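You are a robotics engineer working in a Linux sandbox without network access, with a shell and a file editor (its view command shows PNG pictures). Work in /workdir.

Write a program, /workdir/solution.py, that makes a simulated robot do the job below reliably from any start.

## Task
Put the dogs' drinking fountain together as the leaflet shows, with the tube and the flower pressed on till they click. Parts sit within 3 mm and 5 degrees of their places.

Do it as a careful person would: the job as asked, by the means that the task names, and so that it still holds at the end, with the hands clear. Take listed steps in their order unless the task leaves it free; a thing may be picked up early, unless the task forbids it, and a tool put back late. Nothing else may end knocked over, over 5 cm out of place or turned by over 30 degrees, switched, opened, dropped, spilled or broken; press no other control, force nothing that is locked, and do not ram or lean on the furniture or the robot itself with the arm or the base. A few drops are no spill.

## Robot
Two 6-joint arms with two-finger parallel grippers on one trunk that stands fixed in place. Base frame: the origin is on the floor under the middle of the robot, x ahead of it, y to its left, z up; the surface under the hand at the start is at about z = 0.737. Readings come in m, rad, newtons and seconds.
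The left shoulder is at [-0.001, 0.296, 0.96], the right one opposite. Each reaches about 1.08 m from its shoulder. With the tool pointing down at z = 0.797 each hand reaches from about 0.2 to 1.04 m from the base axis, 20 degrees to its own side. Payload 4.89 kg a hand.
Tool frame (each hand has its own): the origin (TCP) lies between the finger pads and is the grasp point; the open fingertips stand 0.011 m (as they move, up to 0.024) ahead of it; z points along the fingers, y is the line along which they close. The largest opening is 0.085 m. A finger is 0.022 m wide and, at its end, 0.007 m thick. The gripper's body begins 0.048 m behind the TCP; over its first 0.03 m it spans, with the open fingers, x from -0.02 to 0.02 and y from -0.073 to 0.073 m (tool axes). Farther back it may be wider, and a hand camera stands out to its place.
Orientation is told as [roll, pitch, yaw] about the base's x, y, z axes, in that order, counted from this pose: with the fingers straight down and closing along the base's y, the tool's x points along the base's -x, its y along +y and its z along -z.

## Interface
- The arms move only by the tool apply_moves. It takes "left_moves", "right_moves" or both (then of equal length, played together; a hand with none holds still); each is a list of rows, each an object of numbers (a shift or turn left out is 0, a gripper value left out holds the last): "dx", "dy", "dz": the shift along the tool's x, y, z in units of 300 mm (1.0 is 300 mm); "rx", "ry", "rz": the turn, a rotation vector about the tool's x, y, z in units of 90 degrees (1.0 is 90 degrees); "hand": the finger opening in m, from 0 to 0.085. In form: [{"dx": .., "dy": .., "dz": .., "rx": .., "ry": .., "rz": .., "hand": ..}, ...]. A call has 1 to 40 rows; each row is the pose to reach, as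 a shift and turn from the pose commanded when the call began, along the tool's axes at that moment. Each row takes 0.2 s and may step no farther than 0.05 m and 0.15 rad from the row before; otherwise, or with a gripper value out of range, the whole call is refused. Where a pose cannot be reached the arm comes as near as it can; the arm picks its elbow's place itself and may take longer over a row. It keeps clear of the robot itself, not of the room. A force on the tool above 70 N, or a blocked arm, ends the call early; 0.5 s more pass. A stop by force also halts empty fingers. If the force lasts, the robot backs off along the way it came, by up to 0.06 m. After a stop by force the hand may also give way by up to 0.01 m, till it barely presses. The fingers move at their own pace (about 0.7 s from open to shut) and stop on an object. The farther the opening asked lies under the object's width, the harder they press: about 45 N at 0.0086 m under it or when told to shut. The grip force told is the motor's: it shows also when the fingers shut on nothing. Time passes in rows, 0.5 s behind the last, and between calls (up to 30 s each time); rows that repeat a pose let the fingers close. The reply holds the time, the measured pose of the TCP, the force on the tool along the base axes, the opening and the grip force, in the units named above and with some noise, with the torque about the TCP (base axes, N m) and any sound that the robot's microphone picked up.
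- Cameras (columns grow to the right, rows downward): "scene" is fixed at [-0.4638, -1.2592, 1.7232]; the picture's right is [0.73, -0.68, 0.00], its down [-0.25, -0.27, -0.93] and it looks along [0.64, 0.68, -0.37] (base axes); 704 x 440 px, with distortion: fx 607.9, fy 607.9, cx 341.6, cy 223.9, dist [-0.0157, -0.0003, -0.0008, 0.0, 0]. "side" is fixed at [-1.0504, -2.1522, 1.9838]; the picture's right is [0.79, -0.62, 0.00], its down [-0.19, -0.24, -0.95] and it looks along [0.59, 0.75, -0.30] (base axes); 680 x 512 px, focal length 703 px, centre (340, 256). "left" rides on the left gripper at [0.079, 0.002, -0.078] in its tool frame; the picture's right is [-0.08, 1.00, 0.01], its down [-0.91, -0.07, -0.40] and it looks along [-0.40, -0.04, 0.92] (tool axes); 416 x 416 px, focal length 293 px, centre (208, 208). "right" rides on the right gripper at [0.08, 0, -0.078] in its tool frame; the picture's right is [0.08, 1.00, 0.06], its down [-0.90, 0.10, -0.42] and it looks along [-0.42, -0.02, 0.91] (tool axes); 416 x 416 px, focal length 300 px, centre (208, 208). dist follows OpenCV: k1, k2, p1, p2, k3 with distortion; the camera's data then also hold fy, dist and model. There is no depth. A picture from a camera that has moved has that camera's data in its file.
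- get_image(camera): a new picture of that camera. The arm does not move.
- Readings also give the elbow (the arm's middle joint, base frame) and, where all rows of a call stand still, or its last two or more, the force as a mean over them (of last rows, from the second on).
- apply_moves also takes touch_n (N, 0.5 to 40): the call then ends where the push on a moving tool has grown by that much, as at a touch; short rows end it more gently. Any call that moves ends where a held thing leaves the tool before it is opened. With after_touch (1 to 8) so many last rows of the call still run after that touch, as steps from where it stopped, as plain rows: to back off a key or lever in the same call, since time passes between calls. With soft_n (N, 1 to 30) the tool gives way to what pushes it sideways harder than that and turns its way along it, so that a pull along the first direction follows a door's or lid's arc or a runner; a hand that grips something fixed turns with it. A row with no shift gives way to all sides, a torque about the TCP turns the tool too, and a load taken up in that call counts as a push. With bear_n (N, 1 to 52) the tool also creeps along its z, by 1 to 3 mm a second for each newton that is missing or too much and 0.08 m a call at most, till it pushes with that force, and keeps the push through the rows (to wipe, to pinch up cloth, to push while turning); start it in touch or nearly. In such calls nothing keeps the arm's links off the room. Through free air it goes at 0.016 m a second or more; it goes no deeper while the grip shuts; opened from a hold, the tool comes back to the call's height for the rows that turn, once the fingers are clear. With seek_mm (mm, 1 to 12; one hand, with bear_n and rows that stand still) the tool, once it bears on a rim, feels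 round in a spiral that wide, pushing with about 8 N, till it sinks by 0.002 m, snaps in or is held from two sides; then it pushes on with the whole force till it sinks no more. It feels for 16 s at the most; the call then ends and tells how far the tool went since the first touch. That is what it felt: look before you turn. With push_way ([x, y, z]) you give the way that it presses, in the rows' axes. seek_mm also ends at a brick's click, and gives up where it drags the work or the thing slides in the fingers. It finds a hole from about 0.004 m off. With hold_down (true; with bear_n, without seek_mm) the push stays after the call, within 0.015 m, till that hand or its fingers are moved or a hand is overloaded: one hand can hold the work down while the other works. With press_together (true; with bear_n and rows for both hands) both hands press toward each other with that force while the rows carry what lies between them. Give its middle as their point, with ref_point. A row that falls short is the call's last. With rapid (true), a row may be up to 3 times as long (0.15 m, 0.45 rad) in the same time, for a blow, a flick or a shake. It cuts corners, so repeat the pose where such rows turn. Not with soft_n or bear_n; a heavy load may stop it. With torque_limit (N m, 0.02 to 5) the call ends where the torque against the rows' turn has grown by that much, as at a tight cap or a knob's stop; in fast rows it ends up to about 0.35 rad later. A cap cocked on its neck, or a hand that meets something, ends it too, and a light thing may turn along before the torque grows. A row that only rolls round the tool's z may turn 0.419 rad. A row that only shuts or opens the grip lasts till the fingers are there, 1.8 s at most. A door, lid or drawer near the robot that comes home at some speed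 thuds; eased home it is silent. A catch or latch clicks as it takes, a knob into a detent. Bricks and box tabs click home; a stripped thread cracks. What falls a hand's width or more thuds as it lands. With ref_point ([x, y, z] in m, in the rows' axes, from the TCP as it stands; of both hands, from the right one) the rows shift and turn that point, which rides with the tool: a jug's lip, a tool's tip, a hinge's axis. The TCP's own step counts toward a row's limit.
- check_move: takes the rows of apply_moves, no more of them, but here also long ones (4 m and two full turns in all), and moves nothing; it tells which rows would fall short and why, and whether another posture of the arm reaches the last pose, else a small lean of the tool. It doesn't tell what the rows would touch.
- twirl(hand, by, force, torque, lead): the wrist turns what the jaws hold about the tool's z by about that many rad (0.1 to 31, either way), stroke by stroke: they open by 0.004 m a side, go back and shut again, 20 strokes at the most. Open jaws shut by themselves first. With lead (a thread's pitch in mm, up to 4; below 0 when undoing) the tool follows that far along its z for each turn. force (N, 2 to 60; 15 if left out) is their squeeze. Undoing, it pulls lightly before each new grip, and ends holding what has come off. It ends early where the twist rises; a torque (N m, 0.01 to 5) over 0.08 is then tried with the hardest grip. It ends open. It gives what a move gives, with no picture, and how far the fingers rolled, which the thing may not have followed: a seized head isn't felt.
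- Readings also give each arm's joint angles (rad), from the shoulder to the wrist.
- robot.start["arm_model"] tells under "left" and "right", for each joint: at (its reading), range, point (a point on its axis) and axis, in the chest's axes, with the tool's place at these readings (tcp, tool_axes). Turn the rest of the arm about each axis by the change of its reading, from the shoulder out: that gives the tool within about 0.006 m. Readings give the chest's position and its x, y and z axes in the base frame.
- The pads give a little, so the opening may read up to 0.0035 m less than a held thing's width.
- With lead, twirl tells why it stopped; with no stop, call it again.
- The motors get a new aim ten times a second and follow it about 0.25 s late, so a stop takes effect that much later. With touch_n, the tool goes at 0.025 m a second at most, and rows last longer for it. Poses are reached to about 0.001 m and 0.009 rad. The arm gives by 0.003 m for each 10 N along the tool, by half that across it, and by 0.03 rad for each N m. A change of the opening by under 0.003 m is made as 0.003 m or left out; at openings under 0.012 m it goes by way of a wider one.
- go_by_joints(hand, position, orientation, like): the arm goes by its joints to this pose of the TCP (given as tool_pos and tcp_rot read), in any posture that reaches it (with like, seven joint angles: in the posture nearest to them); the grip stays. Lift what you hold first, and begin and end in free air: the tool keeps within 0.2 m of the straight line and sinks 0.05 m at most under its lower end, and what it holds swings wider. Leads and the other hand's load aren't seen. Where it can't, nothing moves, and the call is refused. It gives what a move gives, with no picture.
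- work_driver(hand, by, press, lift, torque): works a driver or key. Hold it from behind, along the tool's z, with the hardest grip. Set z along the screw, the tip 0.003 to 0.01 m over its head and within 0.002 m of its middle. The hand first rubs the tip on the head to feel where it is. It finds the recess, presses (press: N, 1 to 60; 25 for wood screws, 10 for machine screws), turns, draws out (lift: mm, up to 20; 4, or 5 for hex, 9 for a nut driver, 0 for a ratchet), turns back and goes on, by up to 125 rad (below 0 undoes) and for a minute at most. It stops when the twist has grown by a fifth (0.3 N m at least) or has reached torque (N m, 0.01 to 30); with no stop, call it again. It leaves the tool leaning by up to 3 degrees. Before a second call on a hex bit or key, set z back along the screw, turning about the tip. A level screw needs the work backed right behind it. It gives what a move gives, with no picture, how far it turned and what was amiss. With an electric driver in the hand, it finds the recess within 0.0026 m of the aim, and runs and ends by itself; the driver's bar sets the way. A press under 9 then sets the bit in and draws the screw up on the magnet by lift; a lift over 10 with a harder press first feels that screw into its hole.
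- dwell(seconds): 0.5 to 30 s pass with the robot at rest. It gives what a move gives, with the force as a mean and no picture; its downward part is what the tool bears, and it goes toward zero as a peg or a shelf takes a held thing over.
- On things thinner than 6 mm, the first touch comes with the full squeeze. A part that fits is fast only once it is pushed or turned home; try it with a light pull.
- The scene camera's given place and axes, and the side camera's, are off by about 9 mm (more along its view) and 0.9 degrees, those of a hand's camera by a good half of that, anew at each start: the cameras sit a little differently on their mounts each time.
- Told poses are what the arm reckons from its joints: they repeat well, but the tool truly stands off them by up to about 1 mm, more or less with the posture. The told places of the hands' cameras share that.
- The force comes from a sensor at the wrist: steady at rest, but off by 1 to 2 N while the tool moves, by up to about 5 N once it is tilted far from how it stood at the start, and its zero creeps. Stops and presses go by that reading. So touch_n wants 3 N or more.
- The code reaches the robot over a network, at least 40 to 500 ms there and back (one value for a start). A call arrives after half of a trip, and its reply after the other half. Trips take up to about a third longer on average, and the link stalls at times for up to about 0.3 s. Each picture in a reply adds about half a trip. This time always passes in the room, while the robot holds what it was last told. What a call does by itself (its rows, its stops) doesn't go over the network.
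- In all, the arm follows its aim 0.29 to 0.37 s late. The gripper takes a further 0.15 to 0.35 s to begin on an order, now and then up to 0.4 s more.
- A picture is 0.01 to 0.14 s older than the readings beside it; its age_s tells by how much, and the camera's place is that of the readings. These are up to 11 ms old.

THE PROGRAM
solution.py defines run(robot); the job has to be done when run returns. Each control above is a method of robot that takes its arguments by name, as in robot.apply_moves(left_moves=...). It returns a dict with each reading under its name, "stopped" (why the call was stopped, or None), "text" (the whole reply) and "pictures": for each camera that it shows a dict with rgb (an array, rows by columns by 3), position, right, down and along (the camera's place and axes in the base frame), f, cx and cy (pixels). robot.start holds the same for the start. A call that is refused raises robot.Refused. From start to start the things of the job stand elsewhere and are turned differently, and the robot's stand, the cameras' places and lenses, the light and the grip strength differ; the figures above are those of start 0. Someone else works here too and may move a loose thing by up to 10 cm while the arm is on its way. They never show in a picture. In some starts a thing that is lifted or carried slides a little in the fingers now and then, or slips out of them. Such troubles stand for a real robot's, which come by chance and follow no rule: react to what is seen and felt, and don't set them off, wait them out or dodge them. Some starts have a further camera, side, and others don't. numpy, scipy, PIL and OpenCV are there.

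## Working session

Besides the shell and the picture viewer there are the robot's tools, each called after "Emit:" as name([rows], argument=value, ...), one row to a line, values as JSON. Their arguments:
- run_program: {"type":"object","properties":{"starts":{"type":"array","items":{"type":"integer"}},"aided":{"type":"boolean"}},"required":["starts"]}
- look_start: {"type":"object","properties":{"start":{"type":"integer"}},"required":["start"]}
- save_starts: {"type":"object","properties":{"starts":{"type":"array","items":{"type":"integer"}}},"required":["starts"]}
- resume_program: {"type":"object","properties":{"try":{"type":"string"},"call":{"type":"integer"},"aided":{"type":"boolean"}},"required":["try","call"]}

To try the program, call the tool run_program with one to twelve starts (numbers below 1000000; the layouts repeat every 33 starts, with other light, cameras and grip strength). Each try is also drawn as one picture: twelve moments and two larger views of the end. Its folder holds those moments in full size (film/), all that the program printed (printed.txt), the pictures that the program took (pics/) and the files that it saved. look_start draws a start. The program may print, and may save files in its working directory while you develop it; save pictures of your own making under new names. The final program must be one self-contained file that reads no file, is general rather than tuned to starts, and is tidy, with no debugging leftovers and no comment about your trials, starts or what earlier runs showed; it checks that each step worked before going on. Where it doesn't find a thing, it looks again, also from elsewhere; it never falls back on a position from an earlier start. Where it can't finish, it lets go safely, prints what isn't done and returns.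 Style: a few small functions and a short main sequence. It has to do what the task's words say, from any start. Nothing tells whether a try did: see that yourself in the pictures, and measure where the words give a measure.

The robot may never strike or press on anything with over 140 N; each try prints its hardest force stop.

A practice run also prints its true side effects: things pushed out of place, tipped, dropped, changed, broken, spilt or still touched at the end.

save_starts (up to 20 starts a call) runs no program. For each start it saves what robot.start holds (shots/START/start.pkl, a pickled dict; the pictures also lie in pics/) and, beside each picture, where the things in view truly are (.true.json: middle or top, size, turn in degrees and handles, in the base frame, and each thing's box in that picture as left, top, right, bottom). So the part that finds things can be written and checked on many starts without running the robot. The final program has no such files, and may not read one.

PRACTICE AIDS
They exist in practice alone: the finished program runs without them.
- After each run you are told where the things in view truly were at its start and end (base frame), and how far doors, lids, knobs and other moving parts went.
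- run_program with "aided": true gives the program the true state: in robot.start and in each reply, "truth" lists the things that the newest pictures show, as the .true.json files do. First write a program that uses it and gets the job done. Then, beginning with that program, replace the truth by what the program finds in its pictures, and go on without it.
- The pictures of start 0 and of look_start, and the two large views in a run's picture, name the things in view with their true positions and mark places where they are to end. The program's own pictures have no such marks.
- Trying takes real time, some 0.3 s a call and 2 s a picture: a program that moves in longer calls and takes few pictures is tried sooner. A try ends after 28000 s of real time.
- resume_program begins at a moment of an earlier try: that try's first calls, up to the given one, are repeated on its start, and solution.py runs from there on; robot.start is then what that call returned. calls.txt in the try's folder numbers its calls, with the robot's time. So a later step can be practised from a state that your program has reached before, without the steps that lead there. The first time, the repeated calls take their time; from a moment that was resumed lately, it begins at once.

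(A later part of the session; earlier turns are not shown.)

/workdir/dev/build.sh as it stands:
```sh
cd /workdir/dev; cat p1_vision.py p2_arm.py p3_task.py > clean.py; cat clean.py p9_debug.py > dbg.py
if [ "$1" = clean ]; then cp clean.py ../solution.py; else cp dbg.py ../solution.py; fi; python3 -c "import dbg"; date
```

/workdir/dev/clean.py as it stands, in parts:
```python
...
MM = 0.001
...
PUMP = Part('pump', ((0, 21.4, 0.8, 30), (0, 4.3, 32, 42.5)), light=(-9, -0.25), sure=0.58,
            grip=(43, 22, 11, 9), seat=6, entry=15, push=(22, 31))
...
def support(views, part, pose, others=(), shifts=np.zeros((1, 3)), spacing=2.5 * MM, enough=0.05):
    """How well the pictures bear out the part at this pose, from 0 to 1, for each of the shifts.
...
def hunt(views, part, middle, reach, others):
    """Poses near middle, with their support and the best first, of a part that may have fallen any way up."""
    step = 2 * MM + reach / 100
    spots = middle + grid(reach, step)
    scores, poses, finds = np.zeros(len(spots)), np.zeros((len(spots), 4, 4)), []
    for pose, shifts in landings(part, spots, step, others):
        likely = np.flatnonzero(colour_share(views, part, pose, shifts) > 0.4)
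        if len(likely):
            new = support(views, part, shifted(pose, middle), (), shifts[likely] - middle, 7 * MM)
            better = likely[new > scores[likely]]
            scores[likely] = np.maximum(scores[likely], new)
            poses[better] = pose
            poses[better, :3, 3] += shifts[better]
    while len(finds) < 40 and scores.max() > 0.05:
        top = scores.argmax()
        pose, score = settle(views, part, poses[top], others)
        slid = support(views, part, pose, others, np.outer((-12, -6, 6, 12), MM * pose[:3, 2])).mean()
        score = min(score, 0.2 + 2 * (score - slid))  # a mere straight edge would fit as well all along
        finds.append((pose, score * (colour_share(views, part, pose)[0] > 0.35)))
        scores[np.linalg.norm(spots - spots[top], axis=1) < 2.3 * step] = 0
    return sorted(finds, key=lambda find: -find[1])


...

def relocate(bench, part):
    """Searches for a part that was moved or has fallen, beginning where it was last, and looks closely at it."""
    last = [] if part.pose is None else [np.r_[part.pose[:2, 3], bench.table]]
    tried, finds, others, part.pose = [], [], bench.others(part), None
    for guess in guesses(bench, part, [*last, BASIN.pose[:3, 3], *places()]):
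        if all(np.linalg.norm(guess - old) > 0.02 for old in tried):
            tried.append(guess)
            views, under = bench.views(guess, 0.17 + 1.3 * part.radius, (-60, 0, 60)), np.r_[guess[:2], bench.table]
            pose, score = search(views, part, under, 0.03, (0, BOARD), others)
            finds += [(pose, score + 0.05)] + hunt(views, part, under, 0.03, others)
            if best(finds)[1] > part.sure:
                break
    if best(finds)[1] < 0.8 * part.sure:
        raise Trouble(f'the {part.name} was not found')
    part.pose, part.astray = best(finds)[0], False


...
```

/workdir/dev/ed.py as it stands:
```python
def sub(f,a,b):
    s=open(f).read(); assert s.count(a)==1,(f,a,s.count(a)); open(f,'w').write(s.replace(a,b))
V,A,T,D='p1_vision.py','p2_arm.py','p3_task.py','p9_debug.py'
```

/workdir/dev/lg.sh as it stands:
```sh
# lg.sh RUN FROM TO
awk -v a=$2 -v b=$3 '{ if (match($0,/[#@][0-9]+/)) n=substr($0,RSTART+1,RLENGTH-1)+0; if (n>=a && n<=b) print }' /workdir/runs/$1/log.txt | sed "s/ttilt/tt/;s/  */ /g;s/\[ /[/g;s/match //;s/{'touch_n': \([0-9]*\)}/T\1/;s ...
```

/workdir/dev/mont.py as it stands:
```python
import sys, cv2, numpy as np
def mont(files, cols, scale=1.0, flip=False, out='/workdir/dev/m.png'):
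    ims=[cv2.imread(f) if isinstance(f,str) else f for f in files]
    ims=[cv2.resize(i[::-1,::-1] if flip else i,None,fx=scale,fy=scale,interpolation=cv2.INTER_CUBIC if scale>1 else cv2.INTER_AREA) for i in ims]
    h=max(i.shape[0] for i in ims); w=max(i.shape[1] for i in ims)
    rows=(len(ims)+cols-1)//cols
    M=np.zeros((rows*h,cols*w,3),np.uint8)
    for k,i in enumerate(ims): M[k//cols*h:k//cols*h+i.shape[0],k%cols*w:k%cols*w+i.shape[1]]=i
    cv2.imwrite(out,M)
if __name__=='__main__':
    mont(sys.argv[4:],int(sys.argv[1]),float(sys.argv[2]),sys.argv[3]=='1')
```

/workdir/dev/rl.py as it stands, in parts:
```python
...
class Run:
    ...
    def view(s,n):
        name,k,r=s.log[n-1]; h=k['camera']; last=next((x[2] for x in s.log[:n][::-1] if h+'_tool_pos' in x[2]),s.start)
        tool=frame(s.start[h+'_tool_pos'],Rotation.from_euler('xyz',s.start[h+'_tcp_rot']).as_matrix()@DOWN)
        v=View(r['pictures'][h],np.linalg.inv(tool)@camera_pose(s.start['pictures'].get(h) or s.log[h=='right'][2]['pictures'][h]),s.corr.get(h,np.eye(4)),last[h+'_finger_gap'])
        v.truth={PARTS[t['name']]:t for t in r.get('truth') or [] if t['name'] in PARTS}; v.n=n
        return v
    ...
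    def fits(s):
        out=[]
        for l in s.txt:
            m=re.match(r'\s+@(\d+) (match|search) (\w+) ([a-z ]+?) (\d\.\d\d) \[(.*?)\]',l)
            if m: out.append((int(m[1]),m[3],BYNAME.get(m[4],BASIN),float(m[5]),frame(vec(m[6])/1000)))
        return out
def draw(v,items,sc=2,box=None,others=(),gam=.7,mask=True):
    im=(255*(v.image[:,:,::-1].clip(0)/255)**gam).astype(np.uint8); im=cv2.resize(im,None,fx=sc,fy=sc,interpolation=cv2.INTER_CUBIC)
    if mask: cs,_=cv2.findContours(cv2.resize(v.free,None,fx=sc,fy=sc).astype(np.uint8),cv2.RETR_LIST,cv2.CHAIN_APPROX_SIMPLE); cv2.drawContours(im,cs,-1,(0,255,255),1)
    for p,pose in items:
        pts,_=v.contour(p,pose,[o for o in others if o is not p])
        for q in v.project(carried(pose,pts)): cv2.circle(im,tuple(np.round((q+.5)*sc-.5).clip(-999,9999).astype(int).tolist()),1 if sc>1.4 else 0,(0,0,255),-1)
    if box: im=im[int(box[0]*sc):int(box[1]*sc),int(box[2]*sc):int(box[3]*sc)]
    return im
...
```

View /workdir/dev/m.png

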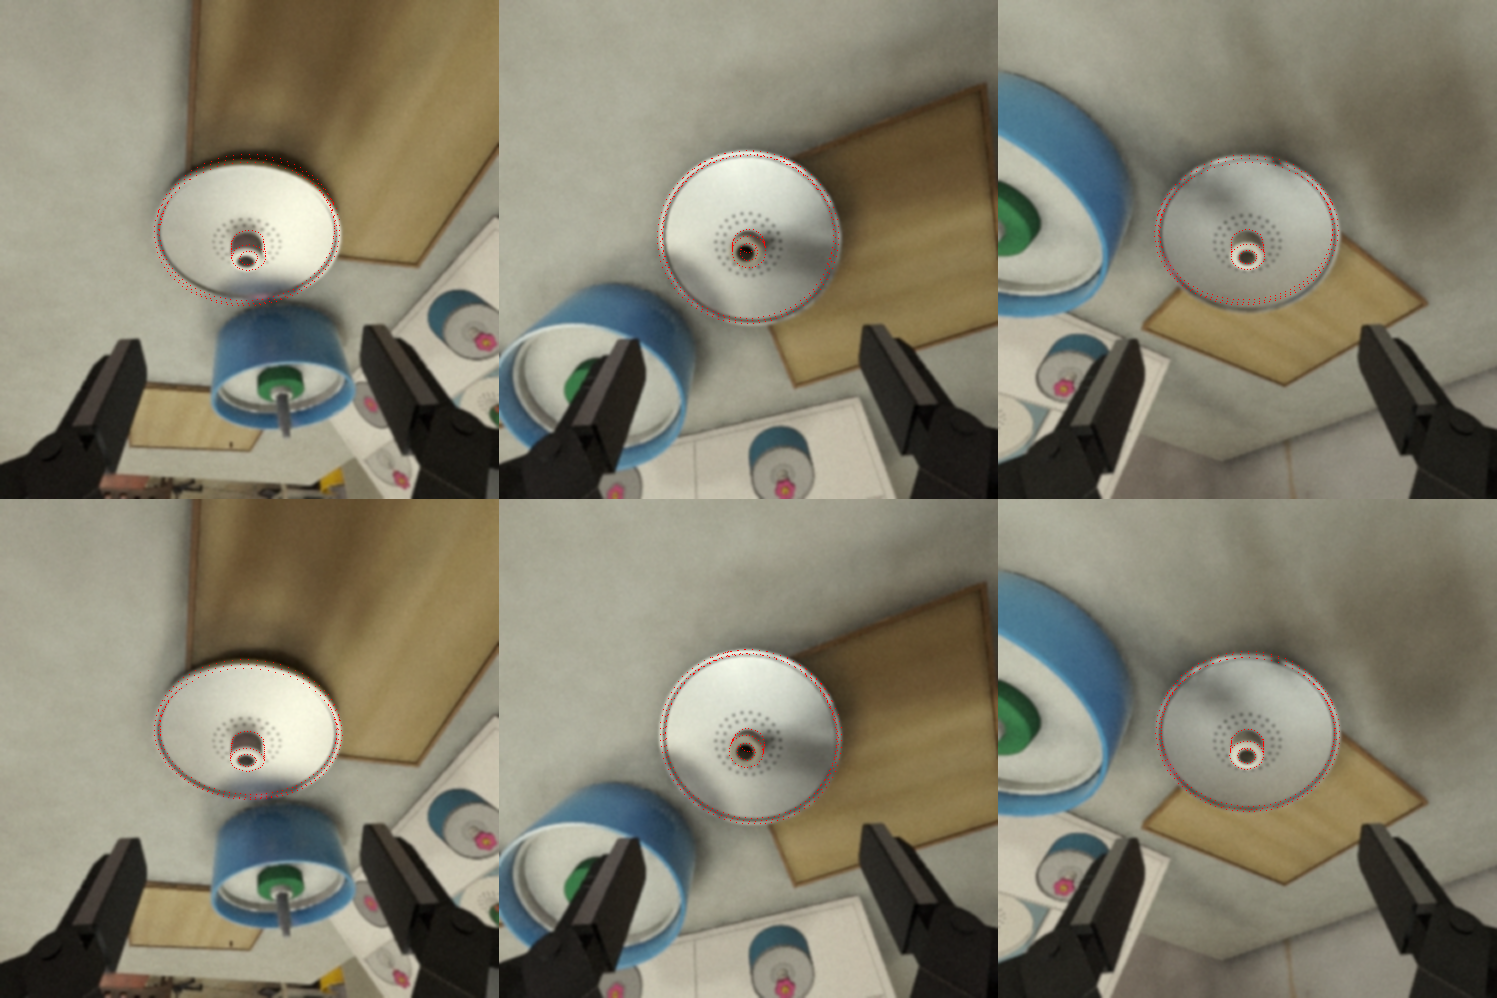

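```bash
cd /workdir/dev; cat > e.py <<'E'
from ed import *
sub(V,"""        slid = support(views, part, pose, others, np.outer((-12, -6, 6, 12), MM * pose[:3, 2])).mean()
        score = min(score, 0.2 + 2 * (score - slid))  # a mere straight edge would fit as well all along
""","""        if not part.wide:
            slid = support(views, part, pose, others, np.outer((-12, -6, 6, 12), MM * pose[:3, 2])).mean()
            score = min(score, 0.2 + 2 * (score - slid))  # a mere straight edge would fit as well all along
""")
E
python3 e.py; sh build.sh; grep -h "relocate" ../runs/025_*/log.txt | grep -v "^#" | sed 's/\[[^]]*\] tilt/tilt/; s/  */ /g' | paste - - | sed 's/relocate//g' | sort -k3,3 | cut -c1-200
```

```text
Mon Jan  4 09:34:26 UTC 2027
 @177 search  cartridge 0.86 tilt 0.0 err [0.2 0.6 1. ] ttilt 0	 @177 hunt  cartridge 0.87 tilt 0.5 err [0.3 0.6 0.5] ttilt 0
 @186 search  cartridge 0.87 tilt 0.0 err [-0.3 -0. 0.4] ttilt 180	 @186 hunt  cartridge 0.88 tilt 0.8 err [-0.2 -0.1 -0.1] ttilt 180
 @217 search  cartridge 0.90 tilt 0.0 err [-0.3 0.3 -0.8] ttilt 0	 @217 hunt  cartridge 0.90 tilt 1.3 err [-0.3 0.3 -0.7] ttilt 0
 @274 search  cartridge 0.83 tilt 0.0 err [ 0.5 -0.5 -0.6] ttilt 0	 @274 hunt  cartridge 0.83 tilt 0.9 err [ 0.7 -0.4 -1.1] ttilt 0
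 @277 search  cartridge 0.85 tilt 0.0 err [0.3 0.5 0.1] ttilt 0	 @277 hunt  cartridge 0.85 tilt 0.7 err [0.2 0.5 0.5] ttilt 0
 @177 search  drinking dish 0.78 tilt 0.0 err [ 0.6 -0.1 -2.2] ttilt 2	 @177 hunt  drinking dish 0.64 tilt 2.9 err [-0.1 -0.1 1.1] ttilt 2
 @178 search  drinking dish 0.76 tilt 0.0 err [ 0.5 -0.5 -2.1] ttilt 2	 @178 hunt  drinking dish 0.66 tilt 1.9 err [ 0.1 -0.7 0.2] ttilt 2
 @227 search  drinking dish 0.63 tilt 0.0 err [ 0.9 1. -0.9] ttilt 8	 @227 hunt  drinking dish 0.60 tilt 7.5 err [0.8 0.5 0.9] ttilt 8
 @238 search  drinking dish 0.75 tilt 0.0 err [ 0.4 0.7 -2.5] ttilt 2	 @238 hunt  drinking dish 0.76 tilt 2.5 err [0.1 0.9 0.5] ttilt 2
 @253 search  drinking dish 0.62 tilt 0.0 err [ 0.7 1.1 -1. ] ttilt 8	 @253 hunt  drinking dish 0.59 tilt 7.6 err [0.2 0.4 1.3] ttilt 8
 @279 search  drinking dish 0.62 tilt 0.0 err [ 0.9 1.1 -1. ] ttilt 8	 @279 hunt  drinking dish 0.60 tilt 7.5 err [0.4 0.4 1.1] ttilt 8
 @325 search  drinking dish 0.75 tilt 0.0 err [ 0.5 -0.2 -2.4] ttilt 2	 @325 hunt  drinking dish 0.70 tilt 1.5 err [ 0.2 -0.2 -0.7] ttilt 2
 @329 search  drinking dish 0.30 tilt 0.0 err [ 1.1 -7.1 -44. ] ttilt 30	 @329 hunt  drinking dish 0.77 tilt 29.7 err [ 0.8 0.7 -0.3] ttilt 30
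 @166 search  filter holder 0.62 tilt 0.0 err [ 0.2 -0.3 -3.2] ttilt 3	 @166 hunt  filter holder 0.67 tilt 2.5 err [ 0.2 -0.4 0.2] ttilt 3
 @169 search  filter holder 0.22 tilt 0.0 err [ 2.5 -6.6 -39.5] ttilt 33	 @169 hunt  filter holder 0.66 tilt 33.4 err [ 0.2 -0.7 -0.2] ttilt 33
 @182 search  filter holder 0.38 tilt 0.0 err [ -18.7 -346.2 -31.5] ttilt 33	 @182 hunt  filter holder 0.36 tilt 21.6 err [ -21.4 -359.4 -15.2] ttilt 33
 @188 search  filter holder 0.19 tilt 0.0 err [ 35.1 -303.7 -39.5] ttilt 33	 @188 hunt  filter holder 0.32 tilt 59.5 err [ 61.3 -279.1 17.7] ttilt 33
 @214 search  filter holder 0.36 tilt 0.0 err [ -18.5 -349.6 -31.5] ttilt 33	 @214 hunt  filter holder 0.35 tilt 21.9 err [ -23.7 -360.8 -12.6] ttilt 33
 @223 search  filter holder 0.70 tilt 0.0 err [-0.3 -0.2 -2.2] ttilt 2	 @223 hunt  filter holder 0.69 tilt 2.0 err [-0.4 -0.3 0.4] ttilt 2
 @227 search  filter holder 0.62 tilt 0.0 err [ 0.3 1.4 -2.8] ttilt 2	 @227 hunt  filter holder 0.66 tilt 2.1 err [0. 1.4 0.2] ttilt 2
 @237 search  flower 0.82 tilt 0.0 err [-0.9 -0.3 -1.2] ttilt 0	 @237 hunt  flower 0.82 tilt 0.8 err [-0.9 -0.4 -1. ] ttilt 0
 @267 search  flower 0.00 None	 @267 hunt  flower 0.76 tilt 178.5 err [-1.5 -0.5 -1.2] ttilt 180
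 @289 search  flower 0.48 tilt 0.0 err [-1.1 0.1 -8.9] ttilt 180	 @289 hunt  flower 0.82 tilt 178.7 err [-0.5 -0. -0.9] ttilt 180
 @301 search  flower 0.35 tilt 0.0 err [-3.7 8.8 -5.2] ttilt 45	 @301 hunt  flower 0.78 tilt 44.6 err [-0.2 0.6 -1.1] ttilt 45
 @323 search  flower 0.85 tilt 0.0 err [-0.7 -0.1 -0.8] ttilt 0	 @323 hunt  flower 0.85 tilt 0.2 err [-0.7 -0.1 -0.8] ttilt 0
 @119 search  foam sleeve 0.44 tilt 0.0 err [-0.8 1.1 -6.4] ttilt 15	 @119 hunt  foam sleeve 0.83 tilt 15.5 err [0.6 0.8 1.1] ttilt 15
 @123 search  foam sleeve 0.52 tilt 0.0 err [-2.6 0.9 -8.9] ttilt 21	 @123 hunt  foam sleeve 0.86 tilt 20.1 err [-0.2 1. -0.7] ttilt 21
 @154 search  foam sleeve 0.83 tilt 0.0 err [-0.4 -0.6 -0.1] ttilt 0	 @154 hunt  foam sleeve 0.84 tilt 1.0 err [-0.3 -0.6 -0.5] ttilt 0
 @87 search  foam sleeve 0.72 tilt 0.0 err [ 0.9 -0.4 -1.4] ttilt 4	 @87 hunt  foam sleeve 0.82 tilt 4.6 err [ 0.1 -0.3 0.5] ttilt 4
 @88 search  foam sleeve 0.62 tilt 0.0 err [ 0.9 0.8 -3.5] ttilt 0	 @88 hunt  foam sleeve 0.84 tilt 0.5 err [0.2 0.9 0.5] ttilt 0
 @90 search  foam sleeve 0.89 tilt 0.0 err [ 0.5 0.2 -0.9] ttilt 0	 @90 hunt  foam sleeve 0.89 tilt 0.7 err [ 0.6 0.2 -1.2] ttilt 0
 @66 search  pump 0.59 tilt 0.0 err [ 0.1 -0.3 0.6] ttilt 0	 @66 hunt  pump 0.60 tilt 0.8 err [ 0.1 -0.3 0.1] ttilt 0
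 @69 search  pump 0.73 tilt 0.0 err [0.2 0.8 0. ] ttilt 0	 @69 hunt  pump 0.75 tilt 0.4 err [ 0.3 0.8 -1.2] ttilt 0
 @73 search  pump 0.54 tilt 0.0 err [ 0.6 0.5 -4.2] ttilt 9	 @73 hunt  pump 0.56 tilt 3.9 err [ 1.6 0.8 -4.5] ttilt 9
 @78 search  pump 0.58 tilt 0.0 err [-0.9 0.7 -0.1] ttilt 0	 @78 hunt  pump 0.32 tilt 149.1 err [-5.9 9.1 -2.4] ttilt 0
 @99 search  pump 0.58 tilt 0.0 err [-0.9 0.9 -0.1] ttilt 0	 @99 hunt  pump 0.34 tilt 152.6 err [-5.4 8.3 -4.3] ttilt 0
 @114 search  riser tube 0.47 tilt 0.0 err [-1.1 -0.3 -9.2] ttilt 0	 @114 hunt  riser tube 0.62 tilt 0.1 err [-1.1 -0.3 0.4] ttilt 0
 @115 search  riser tube 0.50 tilt 0.0 err [ 0.9 -0.3 -9.5] ttilt 0	 @115 hunt  riser tube 0.53 tilt 0.3 err [ 0.8 -0.3 -0.7] ttilt 0
 @141 search  riser tube 0.05 tilt 0.0 err [-23.2 8.5 15.6] ttilt 90	 @141 hunt  riser tube 0.61 tilt 89.7 err [0.8 0.5 0.1] ttilt 90
 @146 search  riser tube 0.50 tilt 0.0 err [ -0.4 0.5 -10.8] ttilt 0	 @146 hunt  riser tube 0.60 tilt 0.1 err [-0.5 0.5 -1.1] ttilt 0
 @171 search  riser tube 0.51 tilt 0.0 err [ 0.7 -0.6 -3.4] ttilt 0	 @171 hunt  riser tube 0.51 tilt 1.0 err [ 0.7 -0.5 0. ] ttilt 0
 @175 search  riser tube 0.59 tilt 0.0 err [0.4 0.8 0. ] ttilt 0	 @175 hunt  riser tube 0.59 tilt 0.6 err [ 0.6 0.7 -0.3] ttilt 0
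```

```bash
cd /workdir/dev; sh lg.sh 025_start120 34 112 | grep -v "^#" | cut -c1-150 | grep -i "pump\|PRINT"; cat > q.py <<'E'
from rl import *
R=Run('025_start120'); ims=[]
for n,who,p,s,pose in R.fits():
    if p is PUMP and who=='sight' and n<112 and (not ims or last!=n): ims.append(draw(R.view(n),[(p,pose)],1,mask=False,gam=.7)); last=n
mont(ims,4)
E
python3 q.py
```

```text
 @35 search survey pump 0.18 [769.1 -425.5 747.9] tilt 0.0 err [6.1 -428.5 -0.1] tt 0
 @35 choose_route bring pump direct cost 34 right lean 0 gap 61 goal tilt 0
 @37 sight pump 0.58 [761.4 3.4 747.9] tilt 0.0 err [-1.6 0.4 -0.1] tt 0
 @37 sight pump 0.58 [761.4 3.4 747.9] tilt 0.0 err [-1.6 0.4 -0.1] tt 0
 @39 sight pump 0.62 [761.6 3.5 747.9] tilt 0.0 err [-1.4 0.5 -0.1] tt 0
 @39 sight pump 0.65 [761.5 3.5 747.9] tilt 0.0 err [-1.5 0.5 -0.1] tt 0
 @41 sight pump 0.60 [761.4 3.7 747.9] tilt 0.0 err [-1.6 0.7 -0.1] tt 0
 @41 sight pump 0.67 [761.5 3.6 747.9] tilt 0.0 err [-1.5 0.6 -0.1] tt 0
 @44 pick pump 0.52 [761.1 4.9 747.9] tilt 0.0 err [-0.9 0.9 -0.1] tt 0
FORCED DROP pump 4 8
PRINT Trouble: forced drop
 @56 search guesses pump 0.34 [741.7 -110.3 747.9] tilt 0.0 err [-3.3 -2.3 7.9] tt 0
 @56 hunt guesses pump 0.25 [738.9 -105.1 776.4] tilt 29.2 err [-16.8 3.2 33.6] tt 0
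 @62 search guesses pump 0.15 [738.4 -100.7 747.9] tilt 0.0 err [-6.6 7.3 7.9] tt 0
 @62 hunt guesses pump 0.27 [739. -116.5 760.2] tilt 73.1 err [3.3 10.4 4.6] tt 0
 @69 search guesses pump 0.59 [744.6 -108.3 739.9] tilt 0.0 err [-0.4 -0.3 -0.1] tt 0
 @78 search relocate pump 0.58 [744.1 -107.3 739.9] tilt 0.0 err [-0.9 0.7 -0.1] tt 0
 @78 hunt relocate pump 0.32 [728.3 -95.7 778.5] tilt 149.1 err [-5.9 9.1 -2.4] tt 0
 @78 choose_route bring pump direct cost 39 right lean 0 gap 61 goal tilt 0
 @81 sight pump 0.28 [743.9 -107.9 739.9] tilt 0.0 err [-1.1 0.1 -0.1] tt 0
PRINT Trouble: the pump is not where it was
 @91 search guesses pump 0.57 [744.3 -108.5 739.9] tilt 0.0 err [-0.7 -0.5 -0.1] tt 0
 @99 search relocate pump 0.58 [744.1 -107.1 739.9] tilt 0.0 err [-0.9 0.9 -0.1] tt 0
 @99 hunt relocate pump 0.34 [729.9 -96.8 777.2] tilt 152.6 err [-5.4 8.3 -4.3] tt 0
 @99 choose_route bring pump direct cost 47 left lean 5 gap 61 goal tilt 0
 @103 sight pump 0.50 [744.3 -107.8 739.9] tilt 0.0 err [-0.7 0.2 -0.1] tt 0
 @103 sight pump 0.50 [744.3 -107.8 739.9] tilt 0.0 err [-0.7 0.2 -0.1] tt 0
 @105 sight pump 0.48 [744.6 -107.6 739.9] tilt 0.0 err [-0.4 0.4 -0.1] tt 0
 @105 sight pump 0.52 [744.5 -107.6 739.9] tilt 0.0 err [-0.5 0.4 -0.1] tt 0
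 @107 sight pump 0.40 [744.8 -107.3 739.9] tilt 0.0 err [-0.2 0.7 -0.1] tt 0
 @107 sight pump 0.50 [744.6 -107.5 739.9] tilt 0.0 err [-0.4 0.5 -0.1] tt 0
 @110 pick pump 0.30 [744.3 -107.6 739.9] tilt 0.0 err [0.3 0.4 -0.1] tt 0
```

View /workdir/dev/m.png

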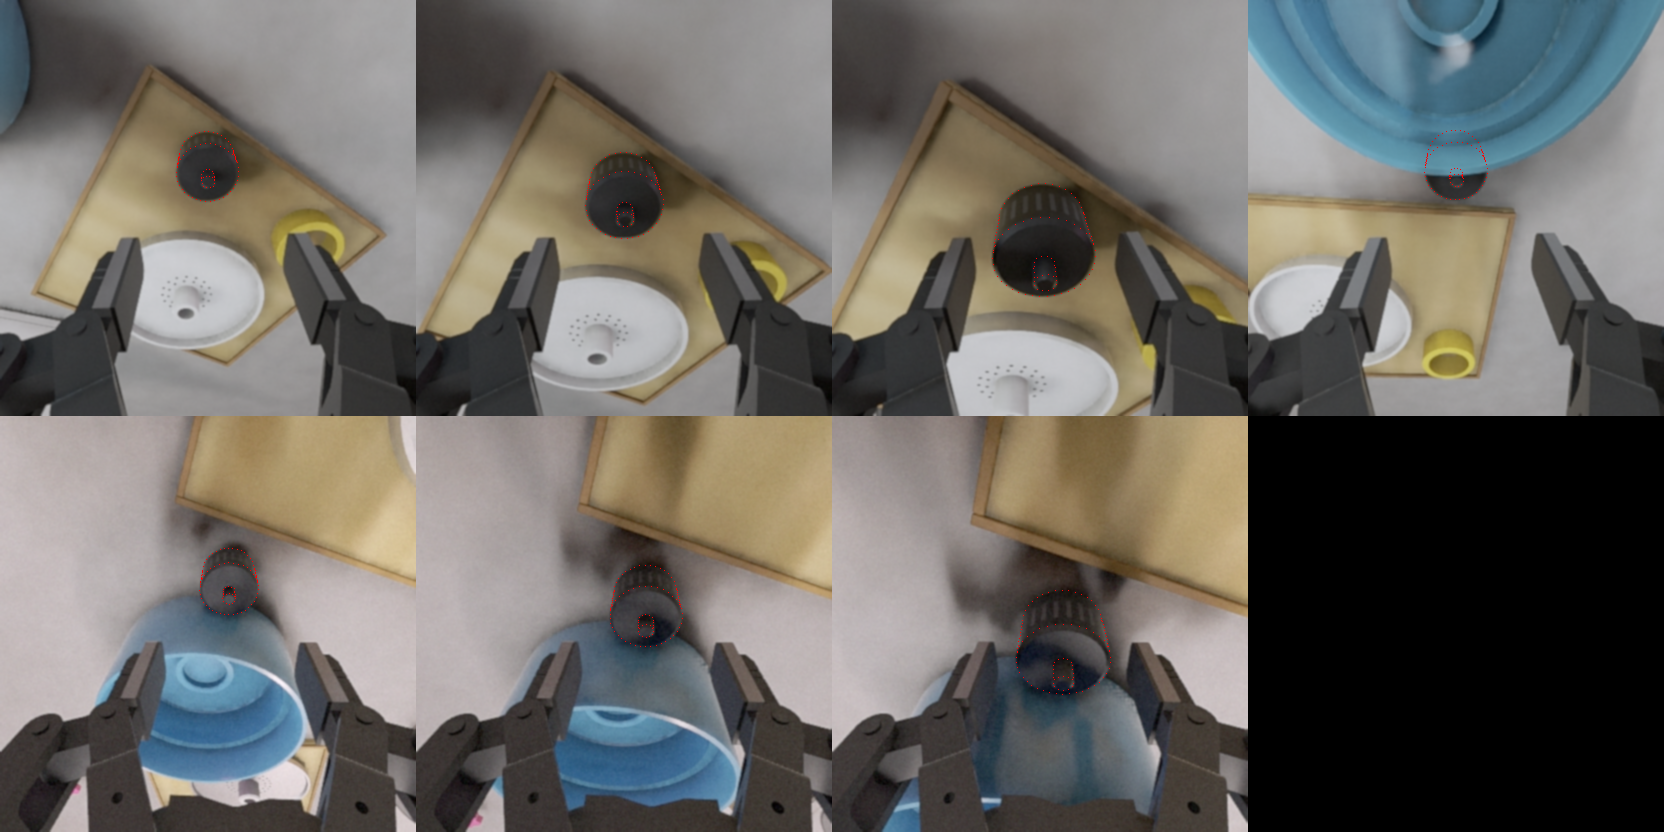

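```bash
cd /workdir; sh dev/build.sh clean; wc -l solution.py; awk 'length>120' solution.py; cp solution.py dev/good026.py
```

```text
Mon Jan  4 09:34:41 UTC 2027
1155 solution.py
```

Emit:
run_program(starts=[125,126,127,128,129,130,131,132,133,134,135,136], aided=false)

```text
start 125: the program ran to its end; ended at 364 s after 193 calls; force stops 0; side effects: none; picture: runs/026_start125/film.png
truly, at the start (base frame, m): fountain basin middle [0.804, 0.078, 0.77], turned 35.0 degrees; fountain pump middle [0.616, 0.33, 0.76], turned 86.0 degrees; foam sleeve middle [0.662, 0.415, 0.75], turned -104.0 degrees; filter holder middle [0.744, 0.308, 0.752], turned -1.0 degrees; carbon cartridge middle [0.767, -0.242, 0.747], turned -85.0 degrees; drinking dish middle [0.844, -0.142, 0.754], turned -177.0 degrees; riser tube middle [0.925, -0.242, 0.779], turned -172.0 degrees; flower spout middle [0.55, -0.15, 0.744], turned 53.0 degrees; pump parts board middle [0.719, 0.341, 0.736], turned -105.0 degrees; spout parts board middle [0.834, -0.161, 0.739], turned -86.0 degrees
truly, at the end (base frame, m): fountain basin middle [0.804, 0.078, 0.77], turned 34.0 degrees; fountain pump middle [0.803, 0.078, 0.758], turned 72.0 degrees; foam sleeve middle [0.804, 0.078, 0.757], turned -134.0 degrees; filter holder middle [0.803, 0.078, 0.791], turned -18.0 degrees; carbon cartridge middle [0.803, 0.078, 0.79], turned -71.0 degrees; drinking dish middle [0.803, 0.078, 0.819], turned -158.0 degrees; riser tube middle [0.803, 0.078, 0.81], turned -141.0 degrees; flower spout middle [0.803, 0.078, 0.855], turned 30.0 degrees
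The fountain is complete.

start 126: the program ran to its end; ended at 383 s after 210 calls; force stops 0; side effects: none; picture: runs/026_start126/film.png
truly, at the start (base frame, m): fountain basin middle [0.892, -0.213, 0.789], turned -104.0 degrees; fountain pump middle [0.783, 0.041, 0.779], turned -32.0 degrees; foam sleeve middle [0.774, 0.116, 0.769], turned 96.0 degrees; filter holder middle [0.874, -0.423, 0.771], turned 82.0 degrees; carbon cartridge middle [0.641, -0.413, 0.758], turned 91.0 degrees; drinking dish middle [0.91, 0.087, 0.773], turned 41.0 degrees; riser tube middle [0.894, -0.55, 0.798], turned -124.0 degrees; flower spout middle [0.756, -0.402, 0.771], turned 10.0 degrees; spout parts board middle [0.835, -0.443, 0.758], turned -91.0 degrees
truly, at the end (base frame, m): fountain basin middle [0.892, -0.212, 0.789], turned -104.0 degrees; foam sleeve middle [0.892, -0.212, 0.776], turned 68.0 degrees; filter holder middle [0.892, -0.212, 0.81], turned 100.0 degrees; carbon cartridge middle [0.891, -0.213, 0.809], turned 105.0 degrees; drinking dish middle [0.892, -0.213, 0.838], turned 22.0 degrees; riser tube middle [0.891, -0.212, 0.829], turned -109.0 degrees; flower spout middle [0.892, -0.212, 0.874], turned 30.0 degrees
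truly, parts that move: pink gift box right inner wall turns from 90 (shut) to 0 (open) degrees: 0 at the start, 0 to 0 on the way, 0 at the end; pink gift box right front ear turns from 90 (shut) to 0 (open) degrees: -0 at the start, -0 to -0 on the way, -0 at the end
The fountain is complete.

start 127: the program ran to its end; ended at 417 s after 221 calls; force stops 0; side effects: none; picture: runs/026_start127/film.png
truly, at the start (base frame, m): fountain basin middle [0.883, -0.118, 0.78], turned -107.0 degrees; fountain pump middle [0.792, 0.079, 0.77], turned -61.0 degrees; foam sleeve middle [0.807, 0.246, 0.76], turned 154.0 degrees; filter holder middle [0.912, 0.139, 0.762], turned 72.0 degrees; carbon cartridge middle [0.581, -0.321, 0.749], turned 25.0 degrees; drinking dish middle [0.839, -0.341, 0.764], turned -123.0 degrees; riser tube middle [0.86, -0.458, 0.789], turned -129.0 degrees; flower spout middle [0.633, -0.422, 0.754], turned 165.0 degrees; spout parts board middle [0.818, -0.363, 0.749], turned -94.0 degrees; pump parts board middle [0.882, 0.159, 0.746], turned -90.0 degrees
truly, at the end (base frame, m): fountain basin middle [0.883, -0.118, 0.78], turned -107.0 degrees; fountain pump middle [0.883, -0.118, 0.768], turned -75.0 degrees; foam sleeve middle [0.883, -0.118, 0.767], turned 123.0 degrees; filter holder middle [0.883, -0.118, 0.801], turned 58.0 degrees; carbon cartridge middle [0.882, -0.118, 0.8], turned 40.0 degrees; drinking dish middle [0.883, -0.118, 0.829], turned -110.0 degrees; riser tube middle [0.883, -0.118, 0.819], turned -98.0 degrees; flower spout middle [0.883, -0.118, 0.864], turned 150.0 degrees
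The fountain is complete.

start 128: the program ran to its end; ended at 442 s after 204 calls; force stops 0; side effects: none; picture: runs/026_start128/film.png
truly, at the start (base frame, m): fountain basin middle [0.873, -0.276, 0.773], turned -106.0 degrees; fountain pump middle [0.819, -0.025, 0.763], turned 12.0 degrees; foam sleeve middle [0.923, 0.087, 0.753], turned 177.0 degrees; filter holder middle [0.947, -0.052, 0.755], turned -108.0 degrees; carbon cartridge middle [0.726, -0.569, 0.75], turned -10.0 degrees; drinking dish middle [0.855, -0.535, 0.757], turned -83.0 degrees; riser tube middle [0.888, -0.645, 0.782], turned -146.0 degrees; flower spout middle [0.637, -0.415, 0.747], turned -61.0 degrees; spout parts board middle [0.84, -0.539, 0.742], turned -115.0 degrees
truly, at the end (base frame, m): fountain basin middle [0.873, -0.276, 0.773], turned -106.0 degrees; fountain pump middle [0.874, -0.277, 0.761], turned -2.0 degrees; foam sleeve middle [0.873, -0.277, 0.76], turned 118.0 degrees; filter holder middle [0.874, -0.277, 0.794], turned -123.0 degrees; carbon cartridge middle [0.873, -0.277, 0.793], turned 21.0 degrees; drinking dish middle [0.873, -0.277, 0.822], turned -68.0 degrees; riser tube middle [0.874, -0.277, 0.812], turned -115.0 degrees; flower spout middle [0.874, -0.277, 0.857], turned -29.0 degrees
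The fountain is complete.

start 129: the program ran to its end; ended at 2970 s after 725 calls; force stops 0; side effects: none; picture: runs/026_start129/film.png
truly, at the start (base frame, m): fountain basin middle [0.751, -0.06, 0.774], turned -12.0 degrees; fountain pump middle [0.746, 0.127, 0.764], turned 107.0 degrees; foam sleeve middle [0.759, 0.287, 0.754], turned 36.0 degrees; filter holder middle [0.818, -0.282, 0.756], turned -148.0 degrees; carbon cartridge middle [0.713, -0.423, 0.751], turned 142.0 degrees; drinking dish middle [0.852, 0.196, 0.758], turned -110.0 degrees; riser tube middle [0.858, -0.386, 0.783], turned -41.0 degrees; flower spout middle [0.495, -0.232, 0.748], turned -42.0 degrees; pump parts board middle [0.821, 0.202, 0.74], turned -94.0 degrees; spout parts board middle [0.791, -0.326, 0.743], turned -82.0 degrees
truly, at the end (base frame, m): fountain basin middle [0.751, -0.06, 0.774], turned -12.0 degrees; fountain pump middle [0.751, -0.06, 0.762], turned 77.0 degrees; foam sleeve middle [0.751, -0.061, 0.761], turned 8.0 degrees; filter holder middle [0.751, -0.06, 0.795], turned -134.0 degrees; carbon cartridge middle [0.713, -0.423, 0.751], turned 142.0 degrees; drinking dish middle [0.852, 0.196, 0.758], turned -110.0 degrees; riser tube middle [0.751, -0.06, 0.813], turned -26.0 degrees; flower spout middle [0.495, -0.232, 0.748], turned -42.0 degrees; spout parts board middle [0.791, -0.326, 0.743], turned -82.0 degrees; fountain leaflet middle [1.073, -0.078, 0.866], turned -95.0 degrees; pump parts board middle [0.821, 0.202, 0.74], turned -94.0 degrees
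Trouble: the filter holder did not go home
Trouble: the filter holder is not where it was
Trouble: the filter holder is not where it was
Trouble: the filter holder is not where it was
Trouble: the filter holder is not where it was
Trouble: the filter holder is not where it was
Trouble: the filter holder is not where it was
Trouble: the filter holder is not where it was
Trouble: the filter holder is not where it was
Trouble: the filter holder is not where it was
Stopped: a step failed again and again
Not fitted: filter holder, cartridge, drinking dish, flower

start 130: the program ran to its end; ended at 428 s after 224 calls; force stops 0; side effects: none; picture: runs/026_start130/film.png
truly, at the start (base frame, m): fountain basin middle [0.822, -0.019, 0.771], turned -105.0 degrees; fountain pump middle [0.826, 0.18, 0.761], turned 71.0 degrees; foam sleeve middle [0.837, 0.323, 0.751], turned 115.0 degrees; filter holder middle [0.9, -0.236, 0.753], turned 157.0 degrees; carbon cartridge middle [0.671, -0.312, 0.74], turned 90.0 degrees; drinking dish middle [0.939, 0.24, 0.755], turned 39.0 degrees; riser tube middle [0.963, -0.316, 0.78], turned -156.0 degrees; flower spout middle [0.671, -0.229, 0.745], turned -10.0 degrees; spout parts board middle [0.884, -0.252, 0.74], turned -75.0 degrees
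truly, at the end (base frame, m): fountain basin middle [0.822, -0.019, 0.771], turned -105.0 degrees; fountain pump middle [0.821, -0.019, 0.759], turned 57.0 degrees; foam sleeve middle [0.821, -0.018, 0.758], turned 150.0 degrees; filter holder middle [0.821, -0.018, 0.792], turned 173.0 degrees; carbon cartridge middle [0.821, -0.019, 0.791], turned 135.0 degrees; drinking dish middle [0.821, -0.018, 0.82], turned 25.0 degrees; riser tube middle [0.821, -0.019, 0.81], turned -152.0 degrees; flower spout middle [0.821, -0.019, 0.855], turned -30.0 degrees
Trouble: the foam sleeve has slipped; putting the foam sleeve back
Trouble: the foam sleeve has to be taken anew
The fountain is complete.

start 131: the program ran to its end; ended at 415 s after 217 calls; force stops 0; side effects: none; picture: runs/026_start131/film.png
truly, at the start (base frame, m): fountain basin middle [0.876, -0.296, 0.78], turned -23.0 degrees; fountain pump middle [0.874, -0.013, 0.77], turned 64.0 degrees; foam sleeve middle [0.846, -0.104, 0.76], turned 4.0 degrees; filter holder middle [0.969, -0.083, 0.762], turned -38.0 degrees; carbon cartridge middle [0.529, -0.468, 0.749], turned -110.0 degrees; drinking dish middle [0.793, -0.554, 0.764], turned 101.0 degrees; riser tube middle [0.834, -0.678, 0.789], turned -104.0 degrees; flower spout middle [0.675, -0.51, 0.762], turned 33.0 degrees; spout parts board middle [0.77, -0.57, 0.749], turned -96.0 degrees
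truly, at the end (base frame, m): fountain basin middle [0.874, -0.298, 0.78], turned -23.0 degrees; fountain pump middle [0.874, -0.297, 0.768], turned 65.0 degrees; foam sleeve middle [0.873, -0.297, 0.767], turned -12.0 degrees; filter holder middle [0.874, -0.296, 0.801], turned -57.0 degrees; carbon cartridge middle [0.874, -0.297, 0.8], turned -99.0 degrees; drinking dish middle [0.874, -0.297, 0.829], turned 158.0 degrees; riser tube middle [0.874, -0.297, 0.819], turned -69.0 degrees; flower spout middle [0.874, -0.297, 0.864], turned 30.0 degrees
Trouble: stopped in row 5 (right hand): the held thing left the tool; the commanded pose is now the measured one
The fountain is complete.

start 132: the program ran to its end; ended at 362 s after 203 calls; force stops 0; side effects: none; picture: runs/026_start132/film.png
truly, at the start (base frame, m): fountain basin middle [0.839, -0.239, 0.776], turned -98.0 degrees; fountain pump middle [0.817, 0.03, 0.766], turned -174.0 degrees; foam sleeve middle [0.842, 0.139, 0.756], turned 84.0 degrees; filter holder middle [0.937, 0.063, 0.758], turned -175.0 degrees; carbon cartridge middle [0.694, -0.533, 0.753], turned 73.0 degrees; drinking dish middle [0.832, -0.474, 0.76], turned -107.0 degrees; riser tube middle [0.841, -0.6, 0.785], turned -127.0 degrees; flower spout middle [0.618, -0.371, 0.75], turned 145.0 degrees; spout parts board middle [0.784, -0.487, 0.745], turned -108.0 degrees
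truly, at the end (base frame, m): fountain basin middle [0.839, -0.239, 0.776], turned -98.0 degrees; fountain pump middle [0.839, -0.24, 0.764], turned 156.0 degrees; foam sleeve middle [0.839, -0.24, 0.763], turned 40.0 degrees; filter holder middle [0.839, -0.24, 0.797], turned 155.0 degrees; carbon cartridge middle [0.839, -0.24, 0.796], turned 89.0 degrees; drinking dish middle [0.839, -0.24, 0.825], turned -89.0 degrees; riser tube middle [0.839, -0.24, 0.816], turned -98.0 degrees; flower spout middle [0.839, -0.24, 0.861], turned 150.0 degrees
The fountain is complete.

start 133: the program ran to its end; ended at 362 s after 192 calls; force stops 0; side effects: none; picture: runs/026_start133/film.png
truly, at the start (base frame, m): fountain basin middle [0.831, -0.219, 0.779], turned -78.0 degrees; fountain pump middle [0.718, 0.064, 0.769], turned 82.0 degrees; foam sleeve middle [0.772, 0.213, 0.759], turned -172.0 degrees; filter holder middle [0.785, -0.458, 0.761], turned -12.0 degrees; carbon cartridge middle [0.662, -0.506, 0.756], turned 36.0 degrees; drinking dish middle [0.858, 0.115, 0.763], turned -29.0 degrees; riser tube middle [0.806, -0.584, 0.788], turned -124.0 degrees; flower spout middle [0.548, -0.397, 0.753], turned -23.0 degrees; spout parts board middle [0.769, -0.461, 0.748], turned -106.0 degrees; pump parts board middle [0.836, 0.117, 0.745], turned -108.0 degrees
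truly, at the end (base frame, m): fountain basin middle [0.831, -0.219, 0.779], turned -78.0 degrees; fountain pump middle [0.832, -0.219, 0.767], turned 52.0 degrees; foam sleeve middle [0.831, -0.22, 0.766], turned 172.0 degrees; filter holder middle [0.831, -0.219, 0.8], turned 10.0 degrees; carbon cartridge middle [0.831, -0.219, 0.799], turned 51.0 degrees; drinking dish middle [0.832, -0.219, 0.828], turned -67.0 degrees; riser tube middle [0.832, -0.219, 0.818], turned -109.0 degrees; flower spout middle [0.832, -0.219, 0.863], turned -31.0 degrees
The fountain is complete.

start 134: the program ran to its end; ended at 353 s after 194 calls; force stops 0; side effects: none; picture: runs/026_start134/film.png
truly, at the start (base frame, m): fountain basin middle [0.802, -0.149, 0.779], turned -97.0 degrees; fountain pump middle [0.696, 0.091, 0.769], turned 72.0 degrees; foam sleeve middle [0.7, 0.204, 0.759], turned -67.0 degrees; filter holder middle [0.809, -0.366, 0.761], turned -89.0 degrees; carbon cartridge middle [0.518, -0.485, 0.748], turned -170.0 degrees; drinking dish middle [0.813, 0.151, 0.763], turned -119.0 degrees; riser tube middle [0.865, -0.476, 0.788], turned -138.0 degrees; flower spout middle [0.642, -0.339, 0.753], turned -103.0 degrees; spout parts board middle [0.798, -0.398, 0.748], turned -97.0 degrees; pump parts board middle [0.785, 0.141, 0.745], turned -92.0 degrees
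truly, at the end (base frame, m): fountain basin middle [0.802, -0.149, 0.779], turned -97.0 degrees; fountain pump middle [0.802, -0.149, 0.767], turned 57.0 degrees; foam sleeve middle [0.802, -0.149, 0.766], turned -96.0 degrees; filter holder middle [0.803, -0.15, 0.8], turned -72.0 degrees; carbon cartridge middle [0.803, -0.149, 0.799], turned -124.0 degrees; drinking dish middle [0.803, -0.149, 0.828], turned -137.0 degrees; riser tube middle [0.802, -0.149, 0.819], turned -108.0 degrees; flower spout middle [0.802, -0.149, 0.864], turned -90.0 degrees
truly, parts that move: pink gift box right front ear turns from 90 (shut) to 0 (open) degrees: -0 at the start, -0 to -0 on the way, -0 at the end; pink gift box front wall turns from 90 (shut) to 0 (open) degrees: 0 at the start, 0 to 0 on the way, 0 at the end
The fountain is complete.

start 135: the program ran to its end; ended at 411 s after 218 calls; force stops 0; side effects: none; picture: runs/026_start135/film.png
truly, at the start (base frame, m): fountain basin middle [0.738, 0.114, 0.775], turned 100.0 degrees; fountain pump middle [0.625, 0.314, 0.765], turned 95.0 degrees; foam sleeve middle [0.613, 0.477, 0.755], turned 63.0 degrees; filter holder middle [0.804, -0.092, 0.757], turned -161.0 degrees; carbon cartridge middle [0.76, -0.203, 0.752], turned 171.0 degrees; drinking dish middle [0.72, 0.403, 0.759], turned -38.0 degrees; riser tube middle [0.892, -0.158, 0.784], turned 1.0 degrees; flower spout middle [0.619, -0.231, 0.749], turned -176.0 degrees; pump parts board middle [0.693, 0.403, 0.741], turned -85.0 degrees; spout parts board middle [0.798, -0.122, 0.744], turned -68.0 degrees; fountain leaflet middle [1.053, 0.226, 0.868], turned -84.0 degrees
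truly, at the end (base frame, m): fountain basin middle [0.739, 0.114, 0.775], turned 100.0 degrees; fountain pump middle [0.738, 0.114, 0.763], turned 81.0 degrees; foam sleeve middle [0.739, 0.114, 0.762], turned 49.0 degrees; filter holder middle [0.739, 0.114, 0.796], turned -143.0 degrees; carbon cartridge middle [0.738, 0.114, 0.795], turned -175.0 degrees; drinking dish middle [0.738, 0.115, 0.824], turned -69.0 degrees; riser tube middle [0.738, 0.114, 0.814], turned 16.0 degrees; flower spout middle [0.738, 0.114, 0.86], turned 150.0 degrees
Trouble: the cartridge is not where it was
The fountain is complete.

start 136: the program ran to its end; ended at 332 s after 184 calls; force stops 0; side effects: none; picture: runs/026_start136/film.png
truly, at the start (base frame, m): fountain basin middle [0.745, -0.241, 0.778], turned -94.0 degrees; fountain pump middle [0.732, -0.049, 0.768], turned 86.0 degrees; foam sleeve middle [0.72, 0.104, 0.758], turned 65.0 degrees; filter holder middle [0.84, 0.049, 0.76], turned 155.0 degrees; carbon cartridge middle [0.462, -0.504, 0.747], turned 15.0 degrees; drinking dish middle [0.751, -0.475, 0.762], turned 139.0 degrees; riser tube middle [0.812, -0.573, 0.787], turned 60.0 degrees; flower spout middle [0.514, -0.399, 0.752], turned 172.0 degrees; spout parts board middle [0.729, -0.482, 0.747], turned -94.0 degrees
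truly, at the end (base frame, m): fountain basin middle [0.745, -0.242, 0.778], turned -94.0 degrees; fountain pump middle [0.746, -0.242, 0.766], turned 72.0 degrees; foam sleeve middle [0.745, -0.242, 0.765], turned 36.0 degrees; filter holder middle [0.745, -0.241, 0.799], turned 140.0 degrees; carbon cartridge middle [0.745, -0.241, 0.798], turned 52.0 degrees; drinking dish middle [0.745, -0.241, 0.827], turned 157.0 degrees; riser tube middle [0.746, -0.242, 0.817], turned 75.0 degrees; flower spout middle [0.746, -0.242, 0.862], turned -149.0 degrees
The fountain is complete.
```

```bash
cd /workdir/dev; ls ../runs/026_start129/pics/*.png | xargs -n1 basename | sed -n 1,100p | tr '\n' ' '; cat > q.py <<'E'
import cv2,glob,os
from mont import mont
fs=sorted(glob.glob('../runs/026_start129/pics/*.png'))
fs=[f for f in fs if 112<=int(os.path.basename(f)[:3])][:20]
ims=[]
for f in fs:
    im=cv2.imread(f); cv2.putText(im,os.path.basename(f)[:5],(5,20),0,.7,(0,0,255),2); ims.append(cv2.resize(im,(312,312),interpolation=cv2.INTER_AREA))
mont(ims,5)
E
python3 q.py
```

```text
000_left.png 000_right.png 000_scene.png 000_side.png 002_right.png 006_right.png 009_right.png 011_right.png 014_right.png 016_right.png 020_left.png 023_left.png 025_left.png 028_left.png 030_left.png 033_left.png 035_left.png 039_right.png 042_right.png 045_right.png 047_right.png 051_left.png 054_left.png 057_left.png 059_left.png 062_left.png 065_left.png 069_left.png 073_left.png 077_left.png 088_left.png 091_left.png 093_left.png 095_left.png 099_left.png 102_left.png 106_left.png 115_left.png 119_right.png 121_right.png 124_right.png 127_right.png 130_right.png 134_right.png 142_right.png 144_right.png 147_right.png 149_right.png 151_right.png 154_right.png 158_right.png 166_right.png 168_right.png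 170_right.png 173_right.png 175_right.png 178_right.png 180_right.png 182_right.png 185_right.png 187_right.png 189_right.png 193_left.png 195_left.png 197_left.png 200_left.png 202_left.png 204_left.png 208_right.png 210_right.png 212_right.png 215_right.png 217_right.png 219_right.png 223_left.png 225_left.png 227_left.png 231_right.png 233_right.png 235_right.png 239_left.png 241_left.png 243_left.png 245_left.png 247_left.png 250_left.png 253_right.png 255_right.png 257_right.png 260_right.png 262_right.png 264_right.png 266_right.png 270_right.png 272_right.png 274_right.png 276_right.png 279_right.png 281_right.png 283_right.png 
```

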